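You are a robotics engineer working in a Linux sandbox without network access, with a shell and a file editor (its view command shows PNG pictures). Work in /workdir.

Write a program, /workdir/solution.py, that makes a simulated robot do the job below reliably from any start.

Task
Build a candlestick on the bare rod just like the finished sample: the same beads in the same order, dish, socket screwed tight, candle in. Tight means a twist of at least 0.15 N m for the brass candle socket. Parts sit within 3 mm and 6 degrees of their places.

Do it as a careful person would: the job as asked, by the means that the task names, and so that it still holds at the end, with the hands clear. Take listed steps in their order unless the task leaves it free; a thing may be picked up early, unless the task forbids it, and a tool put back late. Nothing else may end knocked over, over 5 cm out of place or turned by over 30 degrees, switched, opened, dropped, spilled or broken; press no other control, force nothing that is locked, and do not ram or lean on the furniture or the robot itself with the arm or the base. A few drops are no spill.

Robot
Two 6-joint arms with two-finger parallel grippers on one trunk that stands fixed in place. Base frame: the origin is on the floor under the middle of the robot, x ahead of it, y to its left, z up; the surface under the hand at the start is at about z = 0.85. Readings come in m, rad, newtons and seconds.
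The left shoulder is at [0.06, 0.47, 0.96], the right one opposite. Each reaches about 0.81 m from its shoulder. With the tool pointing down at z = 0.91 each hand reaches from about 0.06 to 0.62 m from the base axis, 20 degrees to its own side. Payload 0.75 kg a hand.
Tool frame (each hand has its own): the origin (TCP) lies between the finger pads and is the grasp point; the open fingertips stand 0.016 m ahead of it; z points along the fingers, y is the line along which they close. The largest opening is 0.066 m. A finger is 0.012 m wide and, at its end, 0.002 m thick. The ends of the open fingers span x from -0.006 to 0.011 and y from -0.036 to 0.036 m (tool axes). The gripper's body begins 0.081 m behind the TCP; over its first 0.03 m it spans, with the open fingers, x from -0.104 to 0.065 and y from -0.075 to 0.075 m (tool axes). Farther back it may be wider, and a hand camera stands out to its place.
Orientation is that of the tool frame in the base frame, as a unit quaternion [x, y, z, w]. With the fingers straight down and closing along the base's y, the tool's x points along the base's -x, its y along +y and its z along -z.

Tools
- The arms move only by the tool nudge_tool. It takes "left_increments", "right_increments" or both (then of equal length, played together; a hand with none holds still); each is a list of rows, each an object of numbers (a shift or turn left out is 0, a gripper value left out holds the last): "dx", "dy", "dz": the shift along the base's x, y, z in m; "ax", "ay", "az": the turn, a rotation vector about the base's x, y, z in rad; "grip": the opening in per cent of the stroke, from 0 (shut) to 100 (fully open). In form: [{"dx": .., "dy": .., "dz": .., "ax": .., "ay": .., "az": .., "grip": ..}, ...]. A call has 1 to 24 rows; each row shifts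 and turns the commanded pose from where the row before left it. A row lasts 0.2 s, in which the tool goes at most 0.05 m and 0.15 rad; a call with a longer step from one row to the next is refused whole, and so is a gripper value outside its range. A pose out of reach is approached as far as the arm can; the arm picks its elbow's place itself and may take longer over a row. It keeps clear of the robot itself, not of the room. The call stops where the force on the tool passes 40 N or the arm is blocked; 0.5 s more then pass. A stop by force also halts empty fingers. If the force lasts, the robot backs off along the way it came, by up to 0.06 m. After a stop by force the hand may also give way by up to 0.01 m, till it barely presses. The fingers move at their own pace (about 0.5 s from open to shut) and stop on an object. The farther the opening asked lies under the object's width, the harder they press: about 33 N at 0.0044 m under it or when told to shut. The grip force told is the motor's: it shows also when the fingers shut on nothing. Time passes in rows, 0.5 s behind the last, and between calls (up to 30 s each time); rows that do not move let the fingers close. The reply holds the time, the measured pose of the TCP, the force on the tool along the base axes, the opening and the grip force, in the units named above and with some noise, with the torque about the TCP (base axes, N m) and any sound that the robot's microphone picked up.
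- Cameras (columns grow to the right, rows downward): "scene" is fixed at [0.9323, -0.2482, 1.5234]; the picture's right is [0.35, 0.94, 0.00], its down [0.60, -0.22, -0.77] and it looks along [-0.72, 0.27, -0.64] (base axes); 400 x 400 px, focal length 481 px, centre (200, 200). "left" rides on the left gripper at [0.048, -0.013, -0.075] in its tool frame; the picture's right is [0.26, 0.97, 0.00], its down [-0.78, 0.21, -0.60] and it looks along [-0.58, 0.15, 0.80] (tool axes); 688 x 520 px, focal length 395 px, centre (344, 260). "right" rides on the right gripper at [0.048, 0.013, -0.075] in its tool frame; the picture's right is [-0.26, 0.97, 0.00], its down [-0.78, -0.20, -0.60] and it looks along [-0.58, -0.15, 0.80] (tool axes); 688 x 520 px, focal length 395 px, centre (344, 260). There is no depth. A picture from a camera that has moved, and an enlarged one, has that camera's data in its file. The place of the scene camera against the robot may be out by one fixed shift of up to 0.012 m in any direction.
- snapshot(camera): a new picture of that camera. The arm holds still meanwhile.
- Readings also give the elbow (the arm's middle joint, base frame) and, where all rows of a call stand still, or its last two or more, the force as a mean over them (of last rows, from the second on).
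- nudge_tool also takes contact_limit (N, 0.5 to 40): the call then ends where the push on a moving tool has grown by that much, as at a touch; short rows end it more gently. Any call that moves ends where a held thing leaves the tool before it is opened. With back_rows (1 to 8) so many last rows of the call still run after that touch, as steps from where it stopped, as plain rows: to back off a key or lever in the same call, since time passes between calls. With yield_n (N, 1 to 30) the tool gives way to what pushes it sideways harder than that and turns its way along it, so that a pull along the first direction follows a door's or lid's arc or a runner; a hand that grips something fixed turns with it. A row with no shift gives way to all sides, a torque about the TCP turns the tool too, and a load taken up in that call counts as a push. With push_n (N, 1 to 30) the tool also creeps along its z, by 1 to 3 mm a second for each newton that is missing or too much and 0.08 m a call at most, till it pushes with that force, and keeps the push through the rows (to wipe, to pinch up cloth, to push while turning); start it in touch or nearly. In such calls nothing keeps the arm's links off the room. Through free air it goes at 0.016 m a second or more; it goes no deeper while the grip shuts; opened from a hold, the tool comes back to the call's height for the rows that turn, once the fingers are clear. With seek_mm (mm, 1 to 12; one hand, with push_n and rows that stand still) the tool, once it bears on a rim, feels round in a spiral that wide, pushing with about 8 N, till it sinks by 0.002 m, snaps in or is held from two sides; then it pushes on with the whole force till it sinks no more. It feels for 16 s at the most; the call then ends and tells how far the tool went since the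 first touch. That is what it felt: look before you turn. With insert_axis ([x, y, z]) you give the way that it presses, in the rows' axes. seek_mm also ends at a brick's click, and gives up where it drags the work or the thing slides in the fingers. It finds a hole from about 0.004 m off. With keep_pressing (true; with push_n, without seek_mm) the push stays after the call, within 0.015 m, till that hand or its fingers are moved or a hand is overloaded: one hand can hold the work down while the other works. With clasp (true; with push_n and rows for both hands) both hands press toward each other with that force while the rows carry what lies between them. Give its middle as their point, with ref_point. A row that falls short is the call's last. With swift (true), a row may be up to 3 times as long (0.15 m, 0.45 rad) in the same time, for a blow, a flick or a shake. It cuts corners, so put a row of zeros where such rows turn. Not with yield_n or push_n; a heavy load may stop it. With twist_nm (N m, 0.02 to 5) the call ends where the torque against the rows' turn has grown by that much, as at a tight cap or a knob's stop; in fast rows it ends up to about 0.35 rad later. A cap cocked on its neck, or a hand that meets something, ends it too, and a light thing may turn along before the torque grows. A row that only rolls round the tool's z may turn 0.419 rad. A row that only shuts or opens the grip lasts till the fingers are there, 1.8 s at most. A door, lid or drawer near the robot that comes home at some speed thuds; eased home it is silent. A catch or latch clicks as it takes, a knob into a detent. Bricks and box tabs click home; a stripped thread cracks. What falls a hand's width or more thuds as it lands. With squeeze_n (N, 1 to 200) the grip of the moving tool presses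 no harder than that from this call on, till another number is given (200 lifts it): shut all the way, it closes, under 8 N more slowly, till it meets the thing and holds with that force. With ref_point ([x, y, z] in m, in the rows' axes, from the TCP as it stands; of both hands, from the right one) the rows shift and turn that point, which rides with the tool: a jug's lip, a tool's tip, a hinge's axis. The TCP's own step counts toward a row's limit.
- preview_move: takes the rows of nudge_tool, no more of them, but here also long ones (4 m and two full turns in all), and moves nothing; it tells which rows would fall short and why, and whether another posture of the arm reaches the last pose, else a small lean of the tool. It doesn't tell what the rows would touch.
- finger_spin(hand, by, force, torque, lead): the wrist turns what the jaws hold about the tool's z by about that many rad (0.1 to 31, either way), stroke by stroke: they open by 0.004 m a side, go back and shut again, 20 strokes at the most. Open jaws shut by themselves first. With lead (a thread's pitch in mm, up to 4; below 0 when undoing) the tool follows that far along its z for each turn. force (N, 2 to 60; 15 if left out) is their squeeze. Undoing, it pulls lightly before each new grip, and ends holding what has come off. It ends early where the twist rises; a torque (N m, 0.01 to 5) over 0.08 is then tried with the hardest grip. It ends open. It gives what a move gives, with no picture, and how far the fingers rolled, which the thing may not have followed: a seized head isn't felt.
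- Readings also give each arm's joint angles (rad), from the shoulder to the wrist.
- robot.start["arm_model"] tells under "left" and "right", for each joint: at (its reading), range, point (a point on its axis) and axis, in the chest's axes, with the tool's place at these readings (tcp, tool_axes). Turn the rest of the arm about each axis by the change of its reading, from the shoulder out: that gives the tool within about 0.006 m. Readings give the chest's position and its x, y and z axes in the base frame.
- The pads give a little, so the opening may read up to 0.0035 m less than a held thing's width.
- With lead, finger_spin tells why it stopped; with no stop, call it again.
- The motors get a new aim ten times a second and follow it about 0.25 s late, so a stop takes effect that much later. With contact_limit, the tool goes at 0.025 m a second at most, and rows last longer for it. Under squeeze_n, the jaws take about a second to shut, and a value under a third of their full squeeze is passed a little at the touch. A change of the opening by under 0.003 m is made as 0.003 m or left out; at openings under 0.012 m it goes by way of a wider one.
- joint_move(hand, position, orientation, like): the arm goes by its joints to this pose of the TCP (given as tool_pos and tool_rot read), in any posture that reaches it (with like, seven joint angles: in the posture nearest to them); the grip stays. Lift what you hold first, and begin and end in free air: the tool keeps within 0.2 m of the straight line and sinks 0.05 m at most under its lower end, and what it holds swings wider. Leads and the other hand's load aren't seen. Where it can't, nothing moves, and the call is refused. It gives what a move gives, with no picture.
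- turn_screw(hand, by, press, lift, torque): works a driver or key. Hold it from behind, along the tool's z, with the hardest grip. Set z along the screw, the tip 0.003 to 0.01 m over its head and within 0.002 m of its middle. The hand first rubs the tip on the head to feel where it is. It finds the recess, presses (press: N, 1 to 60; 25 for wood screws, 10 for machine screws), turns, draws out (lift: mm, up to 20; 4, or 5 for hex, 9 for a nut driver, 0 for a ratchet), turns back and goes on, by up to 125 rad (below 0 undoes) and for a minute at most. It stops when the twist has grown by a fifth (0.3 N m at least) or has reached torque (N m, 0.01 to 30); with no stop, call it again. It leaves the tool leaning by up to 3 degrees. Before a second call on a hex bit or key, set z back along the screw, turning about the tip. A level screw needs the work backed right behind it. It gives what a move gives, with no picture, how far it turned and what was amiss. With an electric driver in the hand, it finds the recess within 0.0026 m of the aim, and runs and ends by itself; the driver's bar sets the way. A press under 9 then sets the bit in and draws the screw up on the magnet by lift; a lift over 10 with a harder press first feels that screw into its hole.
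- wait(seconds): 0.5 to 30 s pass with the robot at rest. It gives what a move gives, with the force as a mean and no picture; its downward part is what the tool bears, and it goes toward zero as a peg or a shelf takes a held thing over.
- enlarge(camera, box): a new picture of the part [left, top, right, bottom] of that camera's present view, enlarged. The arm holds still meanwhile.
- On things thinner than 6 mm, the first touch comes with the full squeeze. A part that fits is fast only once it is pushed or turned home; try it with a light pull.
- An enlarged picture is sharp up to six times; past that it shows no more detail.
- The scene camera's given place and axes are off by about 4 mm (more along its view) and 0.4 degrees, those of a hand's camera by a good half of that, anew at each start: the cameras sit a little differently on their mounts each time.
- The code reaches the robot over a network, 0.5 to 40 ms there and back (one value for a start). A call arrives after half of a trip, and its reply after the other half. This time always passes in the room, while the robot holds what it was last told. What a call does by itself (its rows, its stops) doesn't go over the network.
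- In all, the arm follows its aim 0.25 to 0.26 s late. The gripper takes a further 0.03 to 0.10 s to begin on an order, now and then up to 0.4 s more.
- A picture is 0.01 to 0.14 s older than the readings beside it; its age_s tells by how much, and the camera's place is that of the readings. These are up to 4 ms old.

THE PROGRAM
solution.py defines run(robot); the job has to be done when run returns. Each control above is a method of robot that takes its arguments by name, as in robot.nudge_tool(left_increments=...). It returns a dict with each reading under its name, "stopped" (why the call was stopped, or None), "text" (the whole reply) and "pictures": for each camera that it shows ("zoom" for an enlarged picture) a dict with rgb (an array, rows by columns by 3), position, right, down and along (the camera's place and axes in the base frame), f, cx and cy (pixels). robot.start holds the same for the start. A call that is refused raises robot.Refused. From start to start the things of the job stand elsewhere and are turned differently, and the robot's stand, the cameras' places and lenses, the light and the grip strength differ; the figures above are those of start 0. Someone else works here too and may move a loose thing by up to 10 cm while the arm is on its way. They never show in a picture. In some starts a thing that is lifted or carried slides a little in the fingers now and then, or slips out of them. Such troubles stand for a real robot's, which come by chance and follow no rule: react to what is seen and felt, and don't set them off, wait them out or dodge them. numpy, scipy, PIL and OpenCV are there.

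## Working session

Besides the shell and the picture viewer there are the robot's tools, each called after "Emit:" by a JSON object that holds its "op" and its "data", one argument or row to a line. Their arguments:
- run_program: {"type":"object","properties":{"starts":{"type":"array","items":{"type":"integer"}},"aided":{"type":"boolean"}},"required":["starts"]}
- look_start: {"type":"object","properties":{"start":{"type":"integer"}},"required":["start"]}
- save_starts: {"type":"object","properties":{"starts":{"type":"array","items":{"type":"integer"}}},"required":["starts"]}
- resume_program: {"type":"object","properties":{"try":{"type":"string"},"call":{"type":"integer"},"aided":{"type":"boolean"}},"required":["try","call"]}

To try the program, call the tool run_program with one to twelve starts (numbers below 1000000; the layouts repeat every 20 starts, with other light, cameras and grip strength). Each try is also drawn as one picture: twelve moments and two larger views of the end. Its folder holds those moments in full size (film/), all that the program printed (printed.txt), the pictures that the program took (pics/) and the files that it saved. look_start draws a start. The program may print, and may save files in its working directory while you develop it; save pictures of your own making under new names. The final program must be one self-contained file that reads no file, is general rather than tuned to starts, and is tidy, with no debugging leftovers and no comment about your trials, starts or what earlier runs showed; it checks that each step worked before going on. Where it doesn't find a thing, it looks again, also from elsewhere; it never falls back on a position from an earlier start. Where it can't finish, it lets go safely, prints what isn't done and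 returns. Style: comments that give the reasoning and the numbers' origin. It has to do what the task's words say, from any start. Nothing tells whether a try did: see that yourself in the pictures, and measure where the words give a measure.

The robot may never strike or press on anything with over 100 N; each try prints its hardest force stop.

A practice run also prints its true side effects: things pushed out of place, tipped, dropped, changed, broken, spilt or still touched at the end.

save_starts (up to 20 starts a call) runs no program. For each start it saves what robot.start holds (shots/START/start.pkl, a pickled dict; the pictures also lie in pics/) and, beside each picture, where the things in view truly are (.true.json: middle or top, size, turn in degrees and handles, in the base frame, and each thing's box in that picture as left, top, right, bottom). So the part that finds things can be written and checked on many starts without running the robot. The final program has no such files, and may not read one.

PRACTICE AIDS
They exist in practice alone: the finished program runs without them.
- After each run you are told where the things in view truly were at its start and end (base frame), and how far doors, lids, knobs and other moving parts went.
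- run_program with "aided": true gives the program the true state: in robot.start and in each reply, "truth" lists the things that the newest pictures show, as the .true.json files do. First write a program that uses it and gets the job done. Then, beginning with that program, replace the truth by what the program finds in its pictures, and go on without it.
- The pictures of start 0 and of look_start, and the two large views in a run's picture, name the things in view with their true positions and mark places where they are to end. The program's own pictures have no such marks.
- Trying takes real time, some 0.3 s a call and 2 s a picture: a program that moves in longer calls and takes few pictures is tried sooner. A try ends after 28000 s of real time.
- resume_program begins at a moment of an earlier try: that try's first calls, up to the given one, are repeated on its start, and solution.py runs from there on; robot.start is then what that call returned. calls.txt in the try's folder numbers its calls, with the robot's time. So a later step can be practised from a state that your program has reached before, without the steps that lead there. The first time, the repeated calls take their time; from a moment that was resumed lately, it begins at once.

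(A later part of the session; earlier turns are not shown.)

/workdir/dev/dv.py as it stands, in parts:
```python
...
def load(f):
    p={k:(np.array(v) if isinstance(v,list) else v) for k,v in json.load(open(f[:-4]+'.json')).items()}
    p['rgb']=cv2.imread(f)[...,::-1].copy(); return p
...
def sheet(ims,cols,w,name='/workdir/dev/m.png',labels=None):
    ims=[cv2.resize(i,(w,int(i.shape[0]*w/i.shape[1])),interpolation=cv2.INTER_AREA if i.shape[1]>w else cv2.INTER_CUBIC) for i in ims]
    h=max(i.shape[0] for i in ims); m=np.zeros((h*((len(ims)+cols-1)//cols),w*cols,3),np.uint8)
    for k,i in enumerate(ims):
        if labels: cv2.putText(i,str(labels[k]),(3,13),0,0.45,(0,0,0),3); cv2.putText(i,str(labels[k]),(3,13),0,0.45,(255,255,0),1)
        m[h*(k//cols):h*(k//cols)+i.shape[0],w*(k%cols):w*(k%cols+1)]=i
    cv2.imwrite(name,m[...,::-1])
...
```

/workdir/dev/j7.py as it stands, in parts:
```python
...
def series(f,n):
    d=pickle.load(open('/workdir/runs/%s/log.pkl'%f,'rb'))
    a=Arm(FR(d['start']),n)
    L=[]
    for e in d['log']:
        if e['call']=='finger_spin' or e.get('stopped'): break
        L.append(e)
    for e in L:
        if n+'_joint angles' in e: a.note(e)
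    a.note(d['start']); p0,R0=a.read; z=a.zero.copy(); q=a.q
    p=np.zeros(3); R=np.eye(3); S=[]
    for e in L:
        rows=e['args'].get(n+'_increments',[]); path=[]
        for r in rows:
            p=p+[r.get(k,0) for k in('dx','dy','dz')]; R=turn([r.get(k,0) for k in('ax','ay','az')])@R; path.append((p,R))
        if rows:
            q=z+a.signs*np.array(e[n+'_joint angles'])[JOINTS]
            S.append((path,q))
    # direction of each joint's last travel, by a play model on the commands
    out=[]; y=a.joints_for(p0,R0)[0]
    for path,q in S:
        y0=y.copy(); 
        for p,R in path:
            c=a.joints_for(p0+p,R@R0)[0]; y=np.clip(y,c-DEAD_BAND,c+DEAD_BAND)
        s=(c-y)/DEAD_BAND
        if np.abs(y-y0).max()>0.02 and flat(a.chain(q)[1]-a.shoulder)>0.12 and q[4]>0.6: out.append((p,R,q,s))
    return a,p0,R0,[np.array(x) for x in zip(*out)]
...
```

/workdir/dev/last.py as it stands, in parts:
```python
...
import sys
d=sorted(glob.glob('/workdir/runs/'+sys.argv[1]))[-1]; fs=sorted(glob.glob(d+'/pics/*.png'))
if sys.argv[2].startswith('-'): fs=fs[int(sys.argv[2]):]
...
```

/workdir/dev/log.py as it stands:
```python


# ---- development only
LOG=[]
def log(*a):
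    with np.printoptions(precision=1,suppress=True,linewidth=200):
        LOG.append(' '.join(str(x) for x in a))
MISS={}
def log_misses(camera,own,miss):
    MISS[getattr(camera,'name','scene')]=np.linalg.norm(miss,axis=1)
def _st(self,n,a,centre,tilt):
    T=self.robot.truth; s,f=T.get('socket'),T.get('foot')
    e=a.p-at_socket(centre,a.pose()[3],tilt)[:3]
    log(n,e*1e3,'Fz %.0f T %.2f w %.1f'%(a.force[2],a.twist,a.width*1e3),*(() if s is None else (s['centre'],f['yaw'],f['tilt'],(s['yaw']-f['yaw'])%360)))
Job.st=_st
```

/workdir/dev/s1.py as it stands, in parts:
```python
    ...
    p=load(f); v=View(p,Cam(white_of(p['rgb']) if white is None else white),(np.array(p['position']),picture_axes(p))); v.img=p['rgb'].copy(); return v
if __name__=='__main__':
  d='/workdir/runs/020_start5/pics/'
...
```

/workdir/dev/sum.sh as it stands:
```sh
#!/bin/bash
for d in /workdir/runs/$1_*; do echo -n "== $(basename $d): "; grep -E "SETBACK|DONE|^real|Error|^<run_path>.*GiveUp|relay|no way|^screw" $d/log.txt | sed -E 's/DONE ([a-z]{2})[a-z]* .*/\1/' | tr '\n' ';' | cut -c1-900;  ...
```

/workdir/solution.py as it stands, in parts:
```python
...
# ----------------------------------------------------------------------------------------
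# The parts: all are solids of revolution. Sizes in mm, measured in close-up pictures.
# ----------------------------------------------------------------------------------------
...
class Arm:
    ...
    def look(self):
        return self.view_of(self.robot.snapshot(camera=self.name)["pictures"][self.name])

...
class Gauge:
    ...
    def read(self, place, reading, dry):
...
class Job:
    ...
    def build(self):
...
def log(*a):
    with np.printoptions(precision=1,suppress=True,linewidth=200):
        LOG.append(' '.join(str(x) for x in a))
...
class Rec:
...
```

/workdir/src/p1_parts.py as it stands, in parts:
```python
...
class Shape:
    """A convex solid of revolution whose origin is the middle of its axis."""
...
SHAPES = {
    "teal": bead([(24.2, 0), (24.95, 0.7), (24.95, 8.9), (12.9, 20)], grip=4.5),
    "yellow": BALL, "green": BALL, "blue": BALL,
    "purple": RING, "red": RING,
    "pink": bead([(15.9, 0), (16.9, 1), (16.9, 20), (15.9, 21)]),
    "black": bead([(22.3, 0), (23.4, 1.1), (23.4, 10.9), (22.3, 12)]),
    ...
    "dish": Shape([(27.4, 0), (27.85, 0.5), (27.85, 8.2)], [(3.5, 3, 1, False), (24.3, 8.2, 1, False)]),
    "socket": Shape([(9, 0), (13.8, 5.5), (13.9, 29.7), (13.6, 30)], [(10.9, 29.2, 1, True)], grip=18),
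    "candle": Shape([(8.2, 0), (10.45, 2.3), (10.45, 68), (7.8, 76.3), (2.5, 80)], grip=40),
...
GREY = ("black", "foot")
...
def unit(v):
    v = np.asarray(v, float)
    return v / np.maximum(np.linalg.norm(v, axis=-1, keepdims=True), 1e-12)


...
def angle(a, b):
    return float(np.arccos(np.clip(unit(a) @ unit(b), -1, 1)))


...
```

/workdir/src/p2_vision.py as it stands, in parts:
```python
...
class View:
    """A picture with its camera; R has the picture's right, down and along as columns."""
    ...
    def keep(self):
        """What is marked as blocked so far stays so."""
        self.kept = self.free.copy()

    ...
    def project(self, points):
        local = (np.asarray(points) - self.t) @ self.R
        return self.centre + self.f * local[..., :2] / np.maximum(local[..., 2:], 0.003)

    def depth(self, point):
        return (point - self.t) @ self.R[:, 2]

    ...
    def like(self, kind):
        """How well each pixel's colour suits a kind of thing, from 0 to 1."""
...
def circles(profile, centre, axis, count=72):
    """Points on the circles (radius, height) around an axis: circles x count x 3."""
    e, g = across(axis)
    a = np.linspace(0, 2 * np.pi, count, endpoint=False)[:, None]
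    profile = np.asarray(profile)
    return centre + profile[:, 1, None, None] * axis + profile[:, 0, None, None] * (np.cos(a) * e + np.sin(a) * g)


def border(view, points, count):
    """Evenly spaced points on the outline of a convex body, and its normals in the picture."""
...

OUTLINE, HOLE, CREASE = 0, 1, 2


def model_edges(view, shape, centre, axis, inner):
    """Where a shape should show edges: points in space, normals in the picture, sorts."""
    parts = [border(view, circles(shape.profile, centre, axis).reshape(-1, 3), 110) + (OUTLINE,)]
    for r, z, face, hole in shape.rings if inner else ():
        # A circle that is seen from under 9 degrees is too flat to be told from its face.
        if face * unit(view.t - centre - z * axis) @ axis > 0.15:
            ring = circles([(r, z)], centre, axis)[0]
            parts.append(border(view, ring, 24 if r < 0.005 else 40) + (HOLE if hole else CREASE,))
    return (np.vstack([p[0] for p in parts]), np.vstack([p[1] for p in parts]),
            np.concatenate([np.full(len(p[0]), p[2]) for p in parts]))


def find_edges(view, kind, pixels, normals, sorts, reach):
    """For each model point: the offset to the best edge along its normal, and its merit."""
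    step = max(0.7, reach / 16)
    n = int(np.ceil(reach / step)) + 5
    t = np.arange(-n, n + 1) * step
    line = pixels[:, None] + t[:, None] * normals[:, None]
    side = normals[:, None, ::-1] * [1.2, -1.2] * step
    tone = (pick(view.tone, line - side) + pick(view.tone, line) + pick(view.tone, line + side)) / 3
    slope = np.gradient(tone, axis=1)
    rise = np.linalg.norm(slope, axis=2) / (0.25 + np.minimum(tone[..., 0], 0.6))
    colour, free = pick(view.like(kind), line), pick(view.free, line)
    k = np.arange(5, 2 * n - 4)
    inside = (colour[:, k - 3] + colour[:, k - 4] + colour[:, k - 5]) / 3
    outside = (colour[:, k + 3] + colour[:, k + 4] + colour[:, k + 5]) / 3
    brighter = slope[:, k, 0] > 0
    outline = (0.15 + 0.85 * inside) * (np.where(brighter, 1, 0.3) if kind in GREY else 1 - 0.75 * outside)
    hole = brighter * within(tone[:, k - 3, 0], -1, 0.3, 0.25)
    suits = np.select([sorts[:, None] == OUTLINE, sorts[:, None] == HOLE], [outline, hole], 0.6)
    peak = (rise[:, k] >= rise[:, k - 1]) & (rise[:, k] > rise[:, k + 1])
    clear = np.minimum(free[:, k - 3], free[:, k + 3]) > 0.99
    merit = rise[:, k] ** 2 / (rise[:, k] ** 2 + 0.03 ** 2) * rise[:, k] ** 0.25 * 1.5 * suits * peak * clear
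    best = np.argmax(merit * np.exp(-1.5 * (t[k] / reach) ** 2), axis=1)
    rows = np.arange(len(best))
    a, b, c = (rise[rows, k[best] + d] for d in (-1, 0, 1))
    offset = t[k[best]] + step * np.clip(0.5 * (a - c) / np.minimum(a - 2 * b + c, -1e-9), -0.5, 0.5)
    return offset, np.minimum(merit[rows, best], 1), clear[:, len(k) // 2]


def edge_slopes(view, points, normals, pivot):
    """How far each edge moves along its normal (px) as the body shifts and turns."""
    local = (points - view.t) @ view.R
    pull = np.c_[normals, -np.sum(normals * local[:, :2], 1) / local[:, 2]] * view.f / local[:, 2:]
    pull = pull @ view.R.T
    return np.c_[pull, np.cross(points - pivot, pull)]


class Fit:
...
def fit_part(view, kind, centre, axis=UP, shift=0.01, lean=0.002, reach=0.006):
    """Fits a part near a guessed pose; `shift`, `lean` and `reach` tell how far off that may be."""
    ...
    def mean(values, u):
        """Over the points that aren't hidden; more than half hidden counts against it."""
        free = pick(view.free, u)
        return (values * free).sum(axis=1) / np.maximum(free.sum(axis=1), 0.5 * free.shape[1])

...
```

View /workdir/dev/m.png

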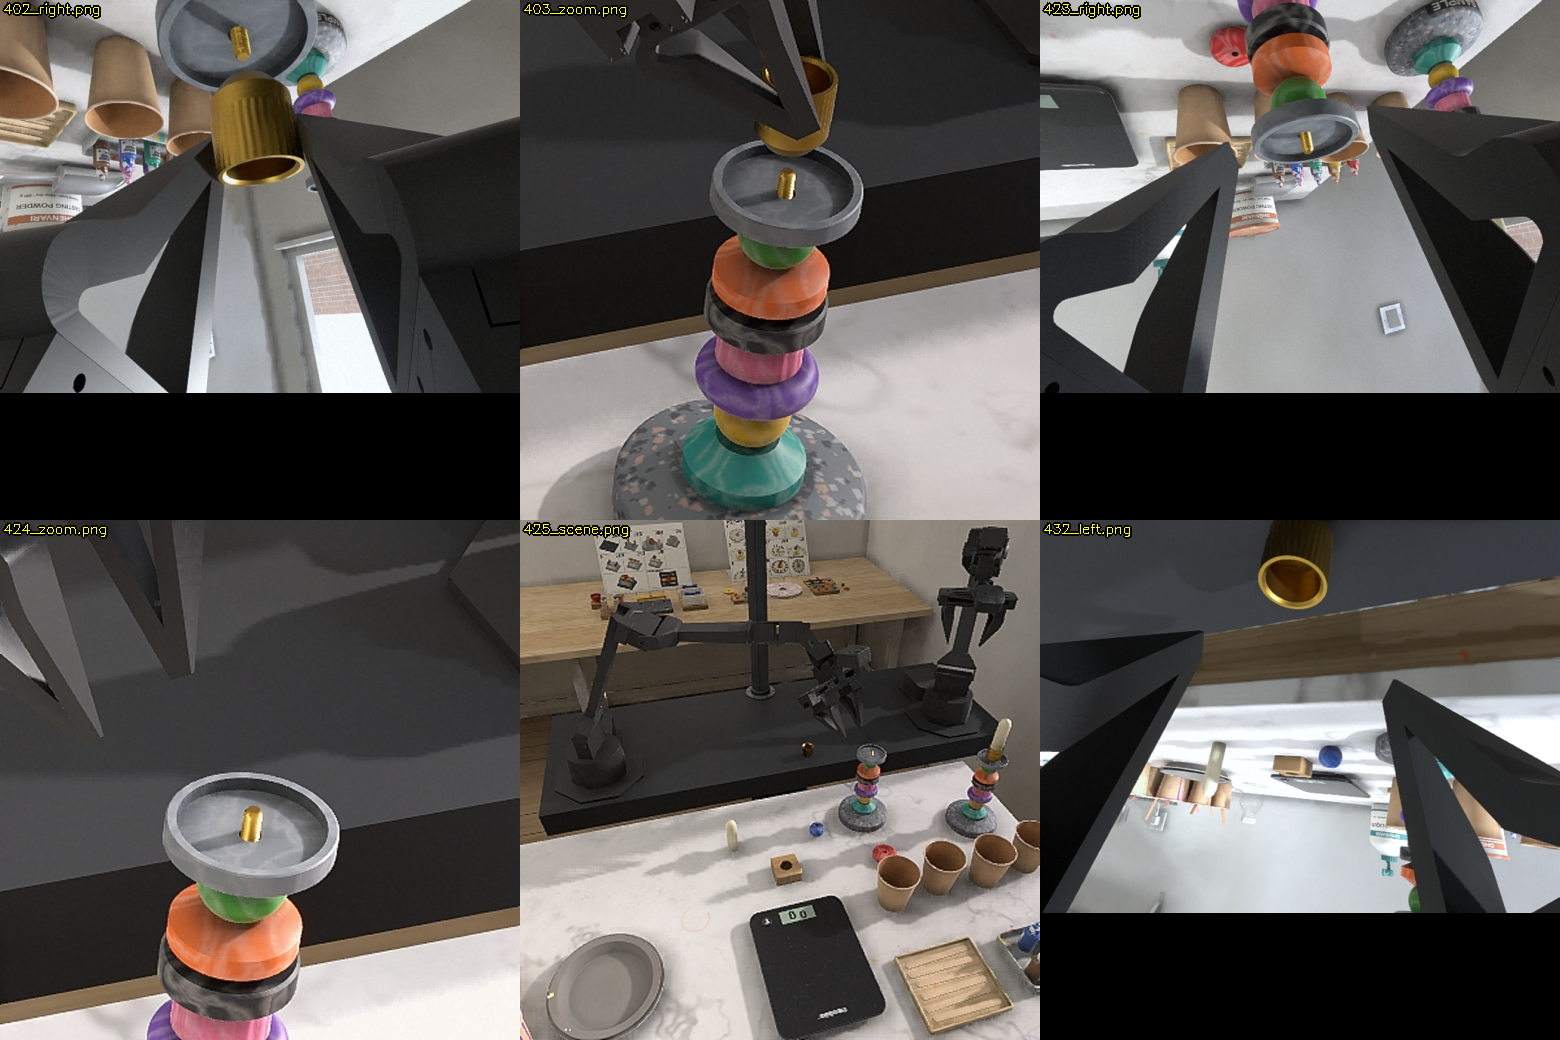

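```bash
cd /workdir; cat > dev/replay.py <<'E'
"""Replays a recorded try through the solution.py saved with it."""
import sys,glob,json,pickle,os,types,copy
import numpy as np,cv2
np.set_printoptions(precision=1,suppress=True,linewidth=220)
class End(BaseException): pass
class Replay:
    class Refused(Exception): pass
    def __init__(s,d,stop=None):
        s.d=d; D=pickle.load(open(d+'/log.pkl','rb')); s.L=D['log']; s.start=D['start']; s.i=0; s.stop=stop
        fs=sorted(glob.glob(d+'/pics/*.png'),key=lambda f:int(os.path.basename(f).split('_')[0]))
        s.fs=[f for f in fs if int(os.path.basename(f).split('_')[0])>0]; s.k=0; s.file=None
    def __getattr__(s,name):
        def g(**k):
            if s.i>=len(s.L) or s.i==s.stop: raise End()
            r=dict(s.L[s.i]); s.i+=1
            if r['call']!=name: print('DIVERGED',s.i,r['call'],name); raise End()
            if name in('snapshot','enlarge'):
                r['pictures']={}
                for c,p in r['pics'].items():
                    s.file=s.fs[s.k]; s.k+=1; assert s.file.endswith(c+'.png'),(s.file,c,s.i)
                    r['pictures'][c]=dict(p,rgb=cv2.imread(s.file)[...,::-1].copy())
            return r
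        return g
def module(d):
    m=types.ModuleType('sol'); sys.modules['sol']=m
    exec(compile(open(d+'/solution.py').read(),d+'/solution.py','exec'),m.__dict__); return m
def play(d,m,stop=None):
    r=Replay(d,stop); rec=m.Rec(r); m.RP=r; m.REC=rec
    job=m.JOB=m.Job(rec)
    try: job.build()
    except End: pass
    except Exception as e: print('EXC',repr(e))
    return job
if __name__=='__main__':
    d='/workdir/runs/'+sys.argv[1]; m=module(d); play(d,m)
    old=open(d+'/log.txt').read().split('\n'); n=0
    for a,b in zip(m.LOG,old):
        if a!=b: print(a);print(b);break
        n+=1
    print(n,len(old),m.RP.i,len(m.RP.L))
E
python3 dev/replay.py 022_start14; nproc; free -g | head -2
```

```text
EXC GiveUp("the socket won't go on")
211 223 476 476
2
               total        used        free      shared  buff/cache   available
Mem:               3           0           3           0           0           3
```

```bash
cd /workdir; cat > dev/collect.py <<'E'
"""Collects every fit_part call of recorded tries."""
import sys,inspect
sys.path.insert(0,'/workdir/dev')
from replay import *
out=[]
for d in sorted(glob.glob('/workdir/runs/'+sys.argv[1]+'_*')):
    m=module(d); fp=m.fit_part; vi=m.View.__init__
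    def init(s,picture,camera,read,vi=vi,m=m):
        vi(s,picture,camera,read); s.file=getattr(m.RP,'file',None)
    m.View.__init__=init
    def hook(view,kind,centre,axis=m.UP,shift=0.01,lean=0.002,reach=0.006,fp=fp,m=m,d=d):
        f=fp(view,kind,centre,axis,shift,lean,reach)
        who=[x.function for x in inspect.stack(0)[1:4]]
        if 'check' not in who[:2]:
            T=m.REC.truth.get(kind,{})
            out.append(dict(run=os.path.basename(d),n=m.REC.n,file=view.file,white=view.camera.white,t=view.t,R=view.R,f=view.f,c=view.centre,cam=getattr(view.camera,'name','scene'),
              free=np.packbits(view.free>0.5),kind=kind,guess=np.array(centre),axis=np.array(axis),shift=shift,lean=lean,reach=reach,who=who,
              fit=(f.centre.copy(),f.axis.copy(),f.support,f.seen),truth=T.get('centre'),tilt=T.get('tilt')))
        return f
    m.fit_part=hook
    play(d,m); print(d,len(out))
pickle.dump(out,open('/workdir/dev/fits_%s.pkl'%sys.argv[1],'wb'))
E
python3 dev/collect.py 022; cat >> dev/dv.py <<'E'
class _Cam:
    def __init__(s,o): s.white=o['white']; s.o=o; s.calibrated=True
    def camera_pose(s,*a): return s.o['t'],s.o['R']
def oview(o):
    rgb=cv2.imread(o['file'])[...,::-1].copy()
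    v=View(dict(rgb=rgb,f=o['f'],cx=o['c'][0]+.5,cy=o['c'][1]+.5),_Cam(o),(None,None)); v.img=rgb.copy()
    v.free=np.unpackbits(o['free'])[:v.free.size].reshape(v.free.shape).astype(np.float32); v.keep(); return v
def crop(v,c,r,img=None):
    u=v.project(c); h=int(v.f*r/v.depth(c)); img=v.img if img is None else img
    M=np.float32([[200/h,0,200-200/h*u[0]],[0,200/h,200-200/h*u[1]]])
    return cv2.warpAffine(img,M,(400,400),flags=cv2.INTER_CUBIC),M
def shown(v,kind,fits,r=0.03,img=None):
    im,M=crop(v,fits[0][0],r,img)
    for (c,a),col in zip(fits,[(255,0,255),(0,255,255),(0,255,0)]):
        X,N,S=model_edges(v,SHAPES[kind],c,a,True)
        for u in v.project(X)@M[:,:2].T+M[:,2]: cv2.circle(im,tuple(np.clip(u*16,-1e6,1e6).astype(int)),16,col,-1,cv2.LINE_AA,4)
    return im
E
cat > dev/f1.py <<'E'
exec(open('/workdir/dev/dv.py').read())
O=pickle.load(open('/workdir/dev/fits_022.pkl','rb'))
ims=[];lab=[]
for o in O:
    if o['kind']=='socket' and 'see_load' in o['who'] and o['shift']==0.006:
        v=oview(o); c,a,s,seen=o['fit']
        print(o['run'],o['n'],'%.2f'%s,(c-o['guess'])*1e3,(c-o['truth'])*1e3)
        ims.append(shown(v,'socket',[(c,a),(o['guess'],o['axis'])])); lab.append('%s %d %.2f'%(o['run'],o['n'],s))
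sheet(ims,4,400,labels=lab)
E
python3 dev/f1.py
```

```text
EXC GiveUp("the socket isn't where it was")
/workdir/runs/022_start1 224
/workdir/runs/022_start11 408
EXC GiveUp("the socket won't go on")
/workdir/runs/022_start14 615
/workdir/runs/022_start19 818
/workdir/runs/022_start2 1032
/workdir/runs/022_start3 1282
/workdir/runs/022_start6 1499
/workdir/runs/022_start7 1713
022_start1 398 0.59 [ 2.5  2.2 -1.5] [ 3.   4.7 -2.3]
022_start1 411 0.73 [0.2 0.3 0.6] [ 3.4  5.2 -2. ]
022_start11 361 0.76 [ 2.1  2.1 -1.8] [ 0.4  1.2 -0.9]
022_start14 370 0.58 [ 3.3  2.1 -1.7] [ 5.9  0.3 -0.9]
022_start19 389 0.70 [ 2.7  1.5 -1.2] [ 7.3  0.4 -1.4]
022_start2 379 0.66 [ 2.6  1.9 -1.2] [ 7.6  4.3 -1.7]
022_start3 409 0.81 [ 2.4  2.  -2.3] [ 2.4 -0.3 -0.4]
022_start6 382 0.84 [ 1.2 -0.  -0.2] [ 0.4 -2.1 -0.3]
022_start7 390 0.77 [ 1.2  2.1 -5.6] [ 3.1  0.5 -0.9]
```

View /workdir/dev/m.png

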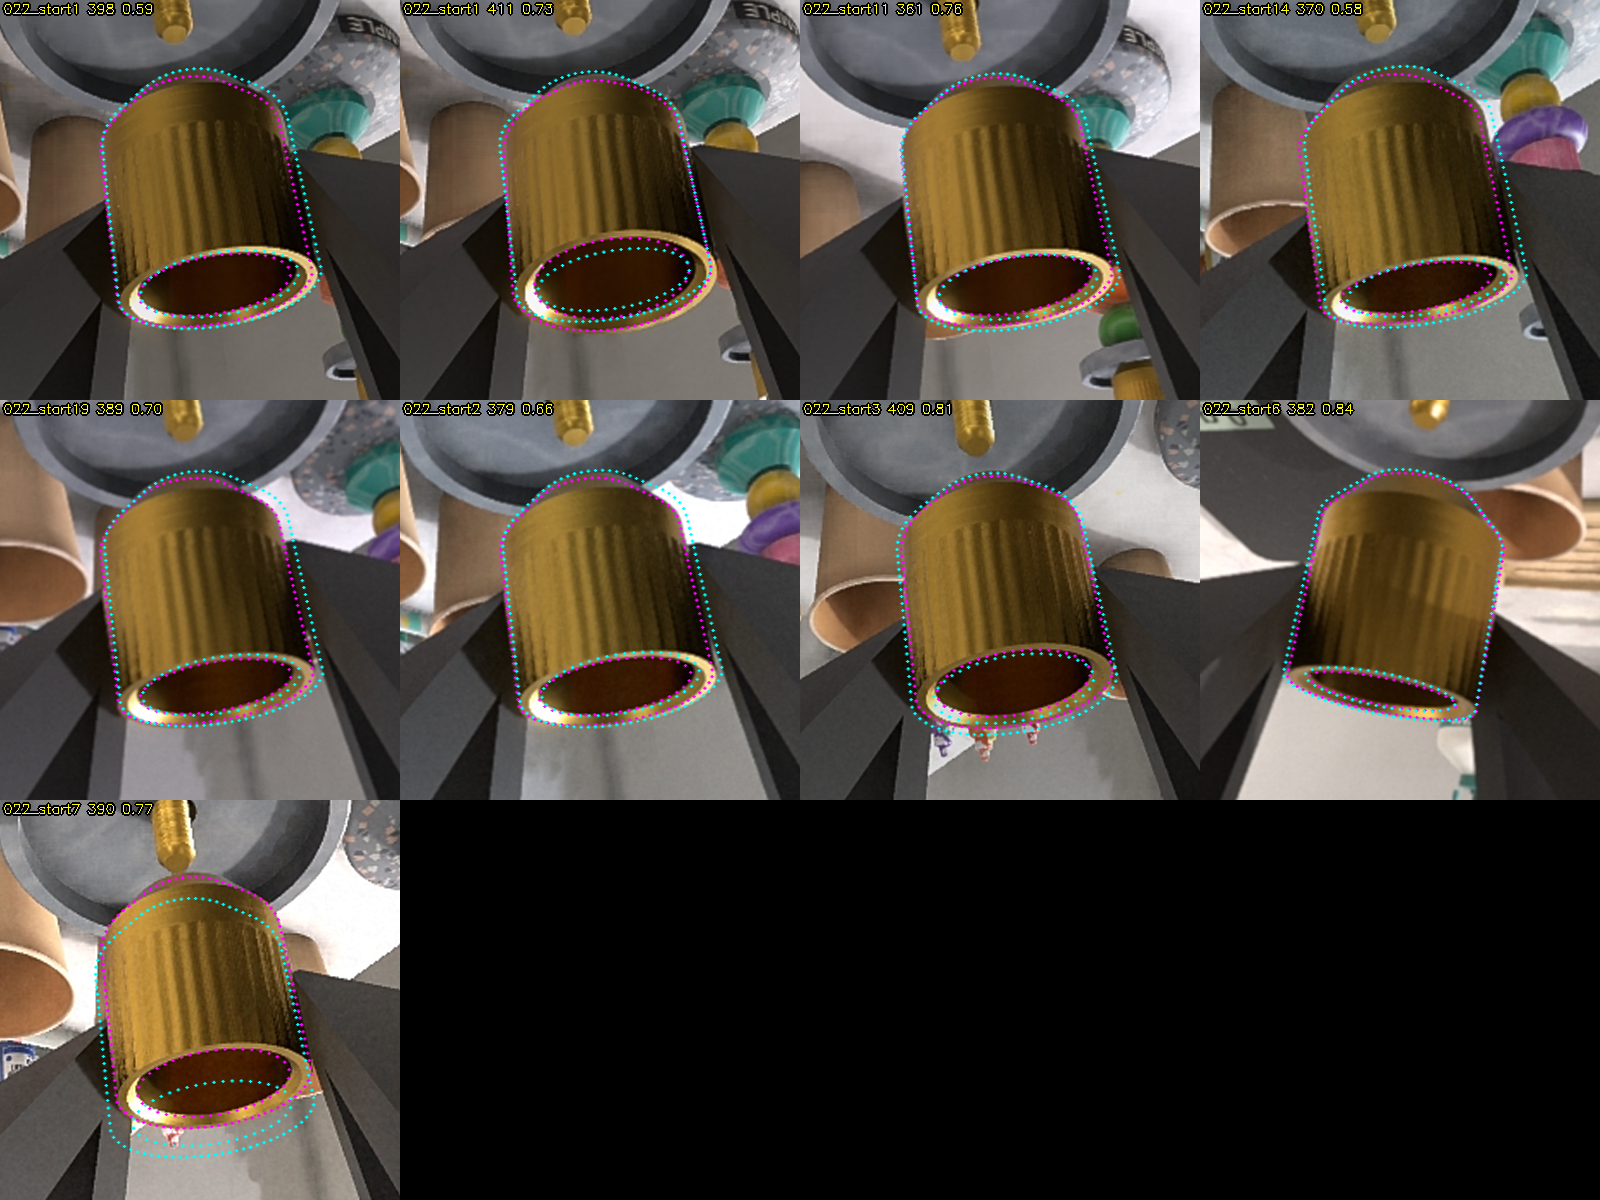

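```bash
cd /workdir; cat > dev/f2.py <<'E'
exec(open('/workdir/dev/dv.py').read())
O=pickle.load(open('/workdir/dev/fits_022.pkl','rb'))
ims=[];lab=[]
for o in O:
    if o['kind']=='socket' and 'see_load' in o['who'] and o['shift']==0.006 and o['run'] in('022_start14','022_start19'):
        v=oview(o); c,a,s,seen=o['fit']
        g=(255*(v.img/255.)**0.5).astype(np.uint8)
        ims.append(crop(v,c,0.024,g)[0]); ims.append(crop(v,c,0.024,np.repeat((v.like('socket')*255).astype(np.uint8)[...,None],3,2))[0])
        u=v.project(c).astype(int); print(v.hsv[u[1],u[0]+40:u[0]+85:3].T.round(2).tolist())
sheet(ims,2,750)
E
python3 dev/f2.py | sed -E 's/([0-9]\.[0-9]{2})[0-9]+/\1/g'
```

```text
[[39.63, 40.00, 39.20, 40.13, 40.72, 39.43, 37.77, 36.36, 40.38, 35.27, 42.15, 34.77, 30.94, 43.20, 31.21], [0.79, 0.87, 0.83, 0.77, 0.82, 0.66, 0.77, 0.55, 0.51, 0.37, 0.27, 0.23, 0.09, 0.01, 0.05], [0.27, 0.21, 0.21, 0.20, 0.18, 0.18, 0.07, 0.17, 0.20, 0.20, 0.23, 0.25, 0.27, 0.27, 0.28]]
[[39.52, 40.59, 39.79, 40.15, 37.49, 32.58, 34.09, 39.00, 37.77, 35.43, 35.63, 35.83, 34.68, 32.95, 356.58], [0.82, 0.82, 0.81, 0.76, 0.79, 0.81, 0.77, 0.52, 0.52, 0.41, 0.30, 0.25, 0.20, 0.05, 0.02], [0.20, 0.20, 0.18, 0.18, 0.12, 0.07, 0.07, 0.17, 0.20, 0.21, 0.23, 0.23, 0.25, 0.23, 0.23]]
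```

View /workdir/dev/m.png

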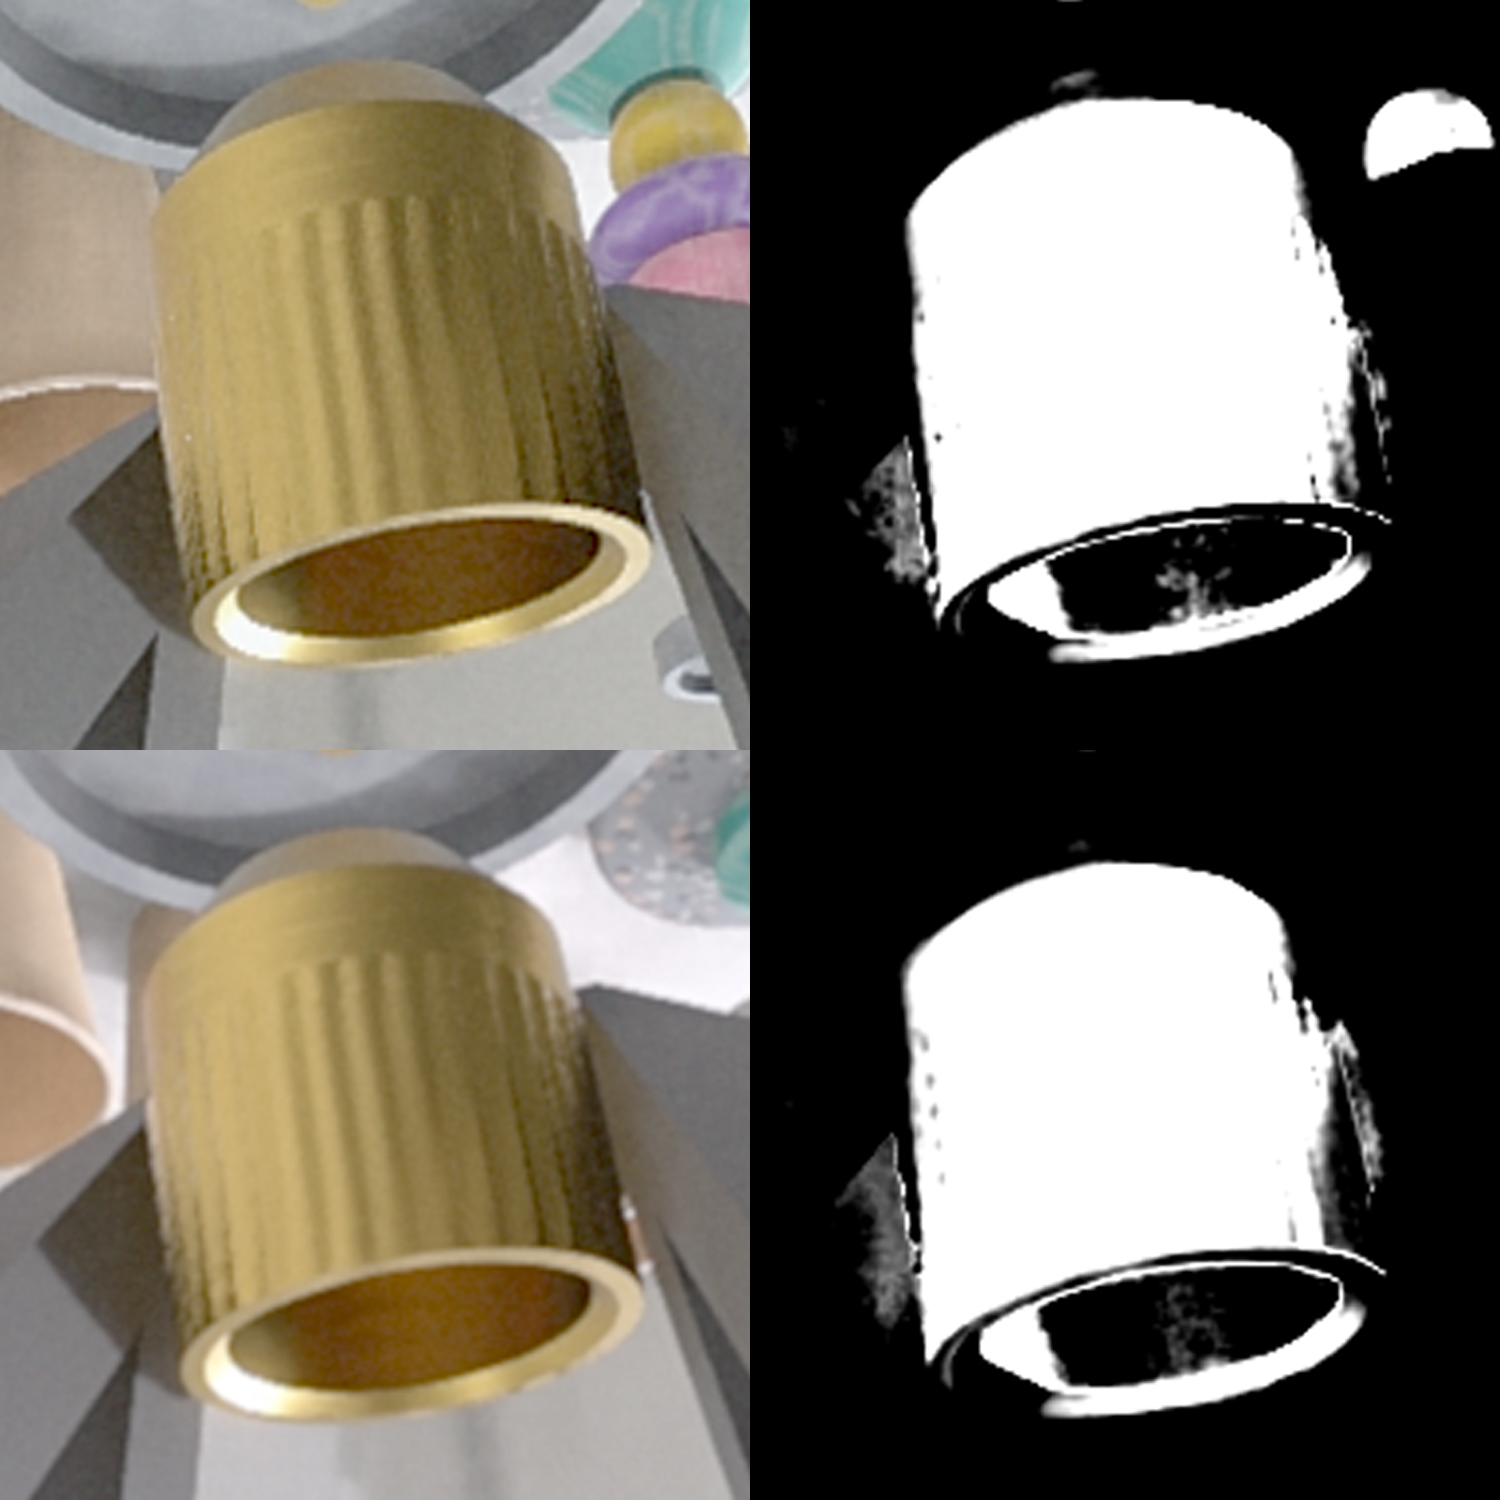

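```bash
cd /workdir; python3 - <<'E'
import re
p='src/p2_vision.py'; s=open(p).read()
old=s[s.index('    for r, z, face, hole in shape.rings if inner else ():'):s.index('    return (np.vstack([p[0] for p in parts])')]
new='''    for r, z, face, hole in shape.rings if inner else ():
        ring, eye = circles([(r, z)], centre, axis)[0], unit(view.t - centre - z * axis)
        points, normals = border(view, ring, 24 if r < 0.005 else 48)
        if face == 0:                   # on the side: its nearer part shows
            shown = unit(points - centre - z * axis) @ unit(eye - axis * (eye @ axis)) > 0.3
            parts.append((points[shown], normals[shown], CREASE))
        elif face * eye @ axis > 0.15:  # seen from under 9 degrees, a circle is too flat to be told
            parts.append((points, normals, HOLE if hole else CREASE))
'''
s=s.replace(old,new)
s=s.replace('''    outline = (0.15 + 0.85 * inside) * (np.where(brighter, 1, 0.3) if kind in GREY else 1 - 0.75 * outside)
''','''    outline = (0.15 + 0.85 * inside) * (np.where(brighter, 1, 0.3) if kind in GREY else 1 - 0.75 * outside)
    if kind == "socket":                # at a glancing angle brass mirrors whatever is near
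        outline = np.maximum(outline, FLOOR)
''')
s=s.replace('OUTLINE, HOLE, CREASE = 0, 1, 2','OUTLINE, HOLE, CREASE = 0, 1, 2\nFLOOR = 0.6')
open(p,'w').write(s)
p='src/p1_parts.py'; s=open(p).read()
s=s.replace('[(10.9, 29.2, 1, True)], grip=18)','[(10.9, 29.2, 1, True), (13.9, 29.8, 0, False), (13.8, 5.5, 0, False)], grip=18)')
open(p,'w').write(s)
E
cat > dev/f3.py <<'E'
exec(open('/workdir/dev/dv.py').read())
O=pickle.load(open('/workdir/dev/fits_022.pkl','rb'))
ims=[];lab=[]
for o in O:
    if o['kind']=='socket' and 'see_load' in o['who'] and o['shift']==0.006:
        v=oview(o); out=[]
        for FLOOR in (0.3,0.9,0.6):
            f=fit_part(v,'socket',o['guess'],o['axis'],o['shift'],o['lean'],o['reach'])
            out+=['%.2f'%f.support,(f.centre-o['guess'])*1e3,'%.3f'%angle(f.axis,o['axis']),'|']
        print(o['run'],o['n'],*out)
        ims.append(shown(v,'socket',[(f.centre,f.axis)],0.024)); lab.append('%s %d %.2f'%(o['run'],o['n'],f.support))
sheet(ims[:8],4,400,labels=lab)
E
python3 dev/f3.py
```

```text
022_start1 398 0.66 [ 1.7  1.8 -1.2] 0.024 | 0.79 [ 0.8  0.4 -0.6] 0.033 | 0.69 [ 1.5  1.7 -1.2] 0.024 |
022_start1 411 0.81 [-0.7  0.   1. ] 0.135 | 0.69 [ 1.1  2.4 -1.7] 0.067 | 0.85 [-0.8  0.   1. ] 0.134 |
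022_start11 361 0.74 [ 1.9  2.  -1.7] 0.026 | 0.85 [ 1.3  1.2 -1.3] 0.032 | 0.73 [ 1.8  1.8 -1.7] 0.027 |
022_start14 370 0.64 [ 1.9  1.2 -1.3] 0.036 | 0.77 [ 1.2 -0.  -0.8] 0.046 | 0.75 [ 1.7  0.8 -1.1] 0.041 |
022_start19 389 0.73 [ 2.6  1.4 -1.2] 0.032 | 0.71 [ 1.6  0.1 -0.6] 0.042 | 0.74 [ 2.5  1.4 -1.2] 0.032 |
022_start2 379 0.72 [ 2.2  1.7 -1.1] 0.028 | 0.84 [ 1.3  0.4 -0.5] 0.037 | 0.76 [ 2.   1.3 -0.9] 0.031 |
022_start3 409 0.60 [ 2.5  2.1 -2.7] 0.022 | 0.88 [ 1.9  1.4 -1.9] 0.013 | 0.65 [ 2.5  2.  -2.6] 0.023 |
022_start6 382 0.88 [ 1.   0.1 -0.2] 0.045 | 0.89 [ 0.9  0.2 -0.2] 0.047 | 0.87 [ 1.   0.1 -0.3] 0.051 |
022_start7 390 0.78 [ 1.2  2.3 -5.9] 0.019 | 0.82 [ 0.8  1.8 -5.3] 0.008 | 0.82 [ 1.   2.1 -5.6] 0.012 |
```

View /workdir/dev/m.png

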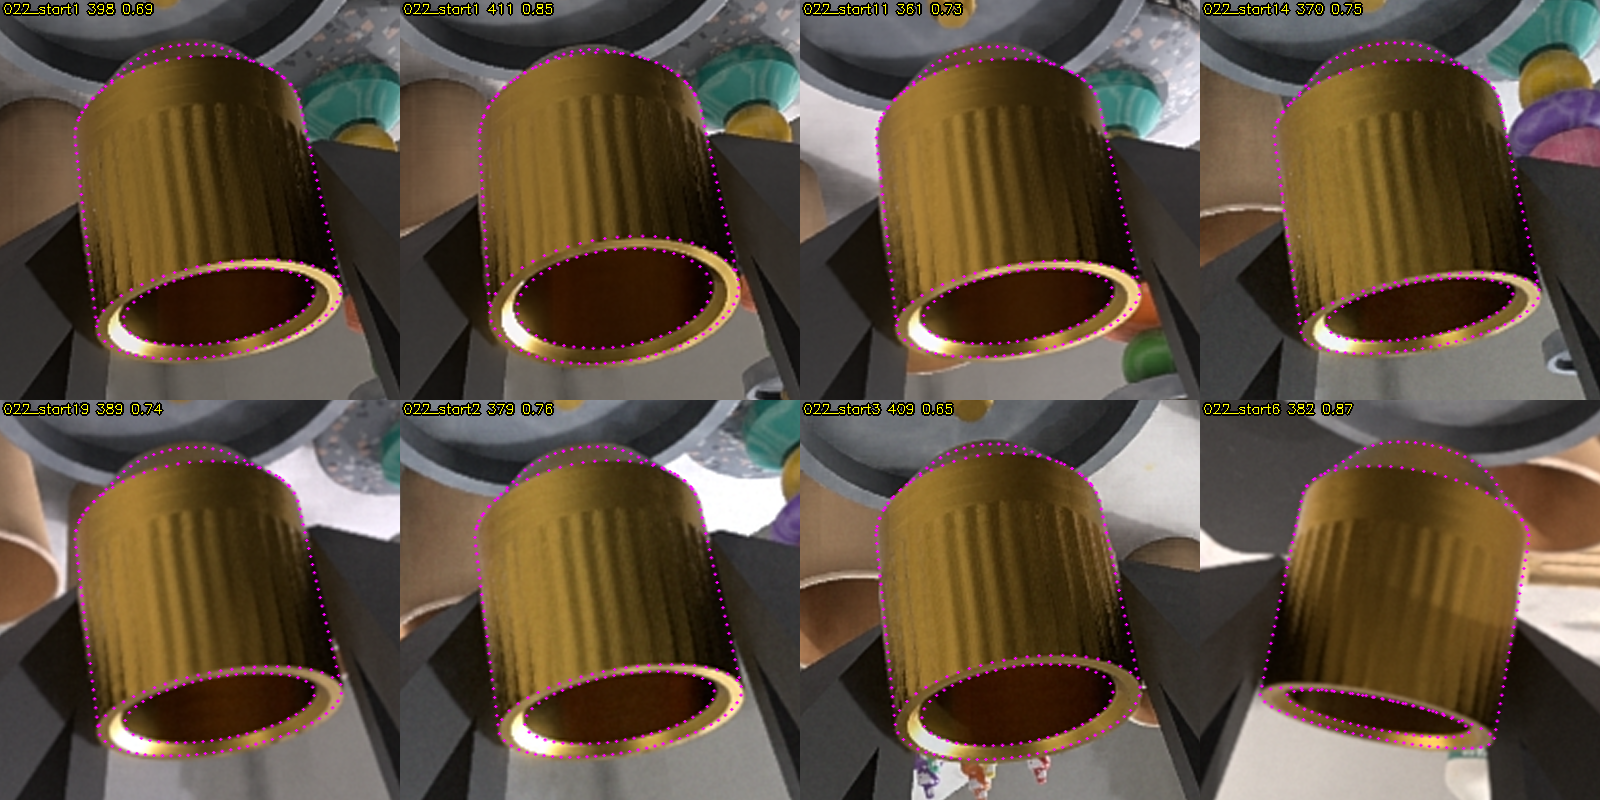

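```bash
cd /workdir; python3 - <<'E'
import json
for t in json.load(open('shots/0/pics/000_scene.true.json'))['things']: print({k:v for k,v in t.items() if k!='box'})
E
cat > dev/f4.py <<'E'
exec(open('/workdir/dev/dv.py').read())
O=pickle.load(open('/workdir/dev/fits_022.pkl','rb'))
import collections
print(collections.Counter((o['who'][0],o['who'][1],o['cam']=='scene') for o in O if o['kind']=='socket'))
E
python3 dev/f4.py
```

```text
{'name': 'candlestick foot', 'centre': [0.35, 0.022, 0.939], 'size': [0.104, 0.104, 0.178], 'yaw': -86.0, 'tilt': 0, 'foot_top_z': [0.85, 1.028]}
{'name': 'teal cone bead', 'centre': [0.351, -0.186, 0.86], 'size': [0.05, 0.05, 0.02], 'yaw': -40.0, 'tilt': 0, 'foot_top_z': [0.85, 0.87]}
{'name': 'yellow ball bead', 'centre': [0.26, 0.008, 0.863], 'size': [0.031, 0.031, 0.026], 'yaw': 159.0, 'tilt': 0, 'foot_top_z': [0.85, 0.876]}
{'name': 'purple ring bead', 'centre': [0.457, -0.054, 0.857], 'size': [0.049, 0.049, 0.015], 'yaw': -79.0, 'tilt': 0, 'foot_top_z': [0.85, 0.865]}
{'name': 'pink drum bead', 'centre': [0.312, 0.238, 0.861], 'size': [0.034, 0.034, 0.021], 'yaw': -4.0, 'tilt': 0, 'foot_top_z': [0.85, 0.871]}
{'name': 'black disc bead', 'centre': [0.275, -0.088, 0.856], 'size': [0.047, 0.047, 0.012], 'yaw': -93.0, 'tilt': 0, 'foot_top_z': [0.85, 0.862]}
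{'name': 'orange spindle bead', 'centre': [0.323, 0.142, 0.86], 'size': [0.044, 0.044, 0.02], 'yaw': -43.0, 'tilt': 0, 'foot_top_z': [0.85, 0.87]}
{'name': 'green ball bead', 'centre': [0.275, -0.231, 0.863], 'size': [0.031, 0.031, 0.026], 'yaw': -159.0, 'tilt': 0, 'foot_top_z': [0.85, 0.876]}
{'name': 'grey drip dish', 'centre': [0.441, 0.135, 0.855], 'size': [0.056, 0.056, 0.009], 'yaw': -88.0, 'tilt': 0, 'foot_top_z': [0.85, 0.859]}
{'name': 'cream candle', 'centre': [0.27, -0.177, 0.89], 'size': [0.021, 0.021, 0.08], 'yaw': 46.0, 'tilt': 0, 'foot_top_z': [0.85, 0.93]}
{'name': 'brass candle socket', 'centre': [0.375, -0.306, 0.865], 'size': [0.028, 0.028, 0.03], 'yaw': 119.0, 'tilt': 0, 'foot_top_z': [0.85, 0.88]}
{'name': 'finished sample candlestick', 'centre': [0.405, 0.256, 0.98], 'size': [0.104, 0.104, 0.26], 'yaw': -83.0, 'tilt': 0, 'foot_top_z': [0.85, 1.11]}
{'name': 'blue ball bead', 'centre': [0.356, -0.08, 0.863], 'size': [0.031, 0.031, 0.026], 'yaw': -90.0, 'tilt': 0, 'foot_top_z': [0.85, 0.876]}
{'name': 'clean paper cup', 'centre': [0.54, 0.285, 0.892], 'size': [0.075, 0.073, 0.083], 'yaw': -95.0, 'tilt': 0, 'foot_top_z': [0.85, 0.933]}
{'name': 'candle block', 'centre': [0.438, -0.17, 0.862], 'size': [0.05, 0.05, 0.024], 'yaw': -90.0, 'tilt': 0, 'foot_top_z': [0.85, 0.874]}
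{'name': 'clean paper cup', 'centre': [0.55, 0.19, 0.892], 'size': [0.075, 0.073, 0.083], 'yaw': -40.0, 'tilt': 0, 'foot_top_z': [0.85, 0.933]}
Counter({('<genexpr>', 'see_socket', False): 268, ('search', 'observe', False): 23, ('search', 'find_part', True): 22, ('shows_seated', 'is_seated', False): 15, ('fit_load', 'see_load', False): 12, ('fit_load', 'aim', True): 9, ('shows_seated', 'is_seated', True): 8, ('fit_top', 'aim', False): 6, ('fit_top', 'aim', True): 6})
```

```bash
cd /workdir; cat > dev/f5.py <<'E'
exec(open('/workdir/dev/dv.py').read())
O=pickle.load(open('/workdir/dev/fits_022.pkl','rb'))
S=[o for o in O if o['kind']=='socket' and o['cam']!='scene' and o['fit'][2]>0.55 and o['fit'][3]>0.6]
A=[o for o in S if 'see_load' in o['who'] and o['shift']==0.006]; B=[o for o in S if 'see_socket' in o['who']][::14]; C=[o for o in S if 'observe' in o['who'] and np.linalg.norm(o['guess']-o['t'])<0.17]
print(len(A),len(B),len(C))
V=[(o,oview(o)) for o in A+B+C]
FLOOR=0.9
def mk(P):
    r0,rs,zs,R,hr,hz,zr=P
    SHAPES['socket']=Shape([(r0,0),(rs,zs),(R,30)],[(hr,hz,1,True),(R,zr,0,False),(rs,zs,0,False)],grip=18)
P=np.array([9,13.8,5.5,13.9,10.9,29.2,29.8])
poses=[(o['fit'][0],o['fit'][1]) for o,v in V]
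for it in range(8):
    mk(P); N=np.zeros((7,7)); g=np.zeros(7); sup=[]
    for i,(o,v) in enumerate(V):
        f=fit_part(v,'socket',*poses[i],0.004,0.05,0.002); poses[i]=f.centre,f.axis; sup.append(f.support)
        X,Nn,So=model_edges(v,SHAPES['socket'],f.centre,f.axis,True)
        off,mer,seen=find_edges(v,'socket',v.project(X),Nn,So,4)
        sl=edge_slopes(v,X,Nn,f.centre)
        z=(X-f.centre)@f.axis; rad=unit(X-f.centre-z[:,None]*f.axis); r=np.linalg.norm(X-f.centre-z[:,None]*f.axis,axis=1)*1e3; z=z*1e3+15
        dr=np.sum(sl[:,:3]*rad,1)*1e-3; dz=sl[:,:3]@f.axis*1e-3
        J=np.zeros((len(X),7)); out=So==0
        w0=np.clip(1-z/P[2],0,1)*out; w2=np.clip((z-P[2])/(30-P[2]),0,1)*out; w1=(1-w0-w2)*out
        sh=(So==2)&(z<10); rim=(So==2)&(z>10)
        J[:,0]=w0*dr; J[:,1]=(w1+sh)*dr; J[:,2]=(w1*(z<P[2]+.2)+sh)*dz; J[:,3]=(w2+rim)*dr; J[:,4]=(So==1)*dr; J[:,5]=(So==1)*dz; J[:,6]=rim*dz
        w=mer/(1+(off/1.5)**2)
        Hp=np.linalg.inv(sl.T@(sl*w[:,None])+np.diag([1e3]*3+[10]*3)); Jr=J-sl@Hp@(sl.T@(J*w[:,None])); offr=off-sl@Hp@(sl.T@(off*w))
        N+=Jr.T@(Jr*w[:,None]); g+=Jr.T@(w*offr)
    P=P+np.linalg.solve(N+np.eye(7)*5,g); print(np.round(P,2).tolist(),np.mean(sup).round(3))
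mk(P); ims=[]
for (o,v),(c,a) in zip(V,poses):
    if o in A[:0] or 'see_load' in o['who']: print(o['run'],(c-o['guess'])*1e3)
    ims.append(shown(v,'socket',[(c,a)],0.024))
sheet(ims[::3][:12],4,400)
E
python3 dev/f5.py
```

```text
9 19 8
[8.03, 13.41, 6.18, 13.58, 10.76, 29.03, 29.68] 0.906
[7.69, 13.26, 6.44, 13.45, 10.69, 28.97, 29.69] 0.926
[7.71, 13.23, 6.48, 13.44, 10.69, 28.94, 29.73] 0.927
[7.84, 13.24, 6.42, 13.46, 10.72, 28.92, 29.81] 0.932
[8.02, 13.27, 6.32, 13.49, 10.74, 28.89, 29.87] 0.94
[8.18, 13.31, 6.25, 13.53, 10.76, 28.88, 29.94] 0.942
[8.3, 13.33, 6.19, 13.57, 10.78, 28.88, 30.01] 0.944
[8.36, 13.35, 6.16, 13.59, 10.8, 28.88, 30.09] 0.946
022_start1 [-0.5 -1.1  0.5]
022_start1 [-2.7 -2.8  2.6]
022_start11 [-0.1 -0.8 -0.1]
022_start14 [-0.2 -1.8  0.3]
022_start19 [ 0.2 -1.2  0.4]
022_start2 [-0.1 -1.2  0.6]
022_start3 [ 0.1  0.1 -0.9]
022_start6 [-1.3  1.   0.5]
022_start7 [-1.2  0.2 -4.2]
```

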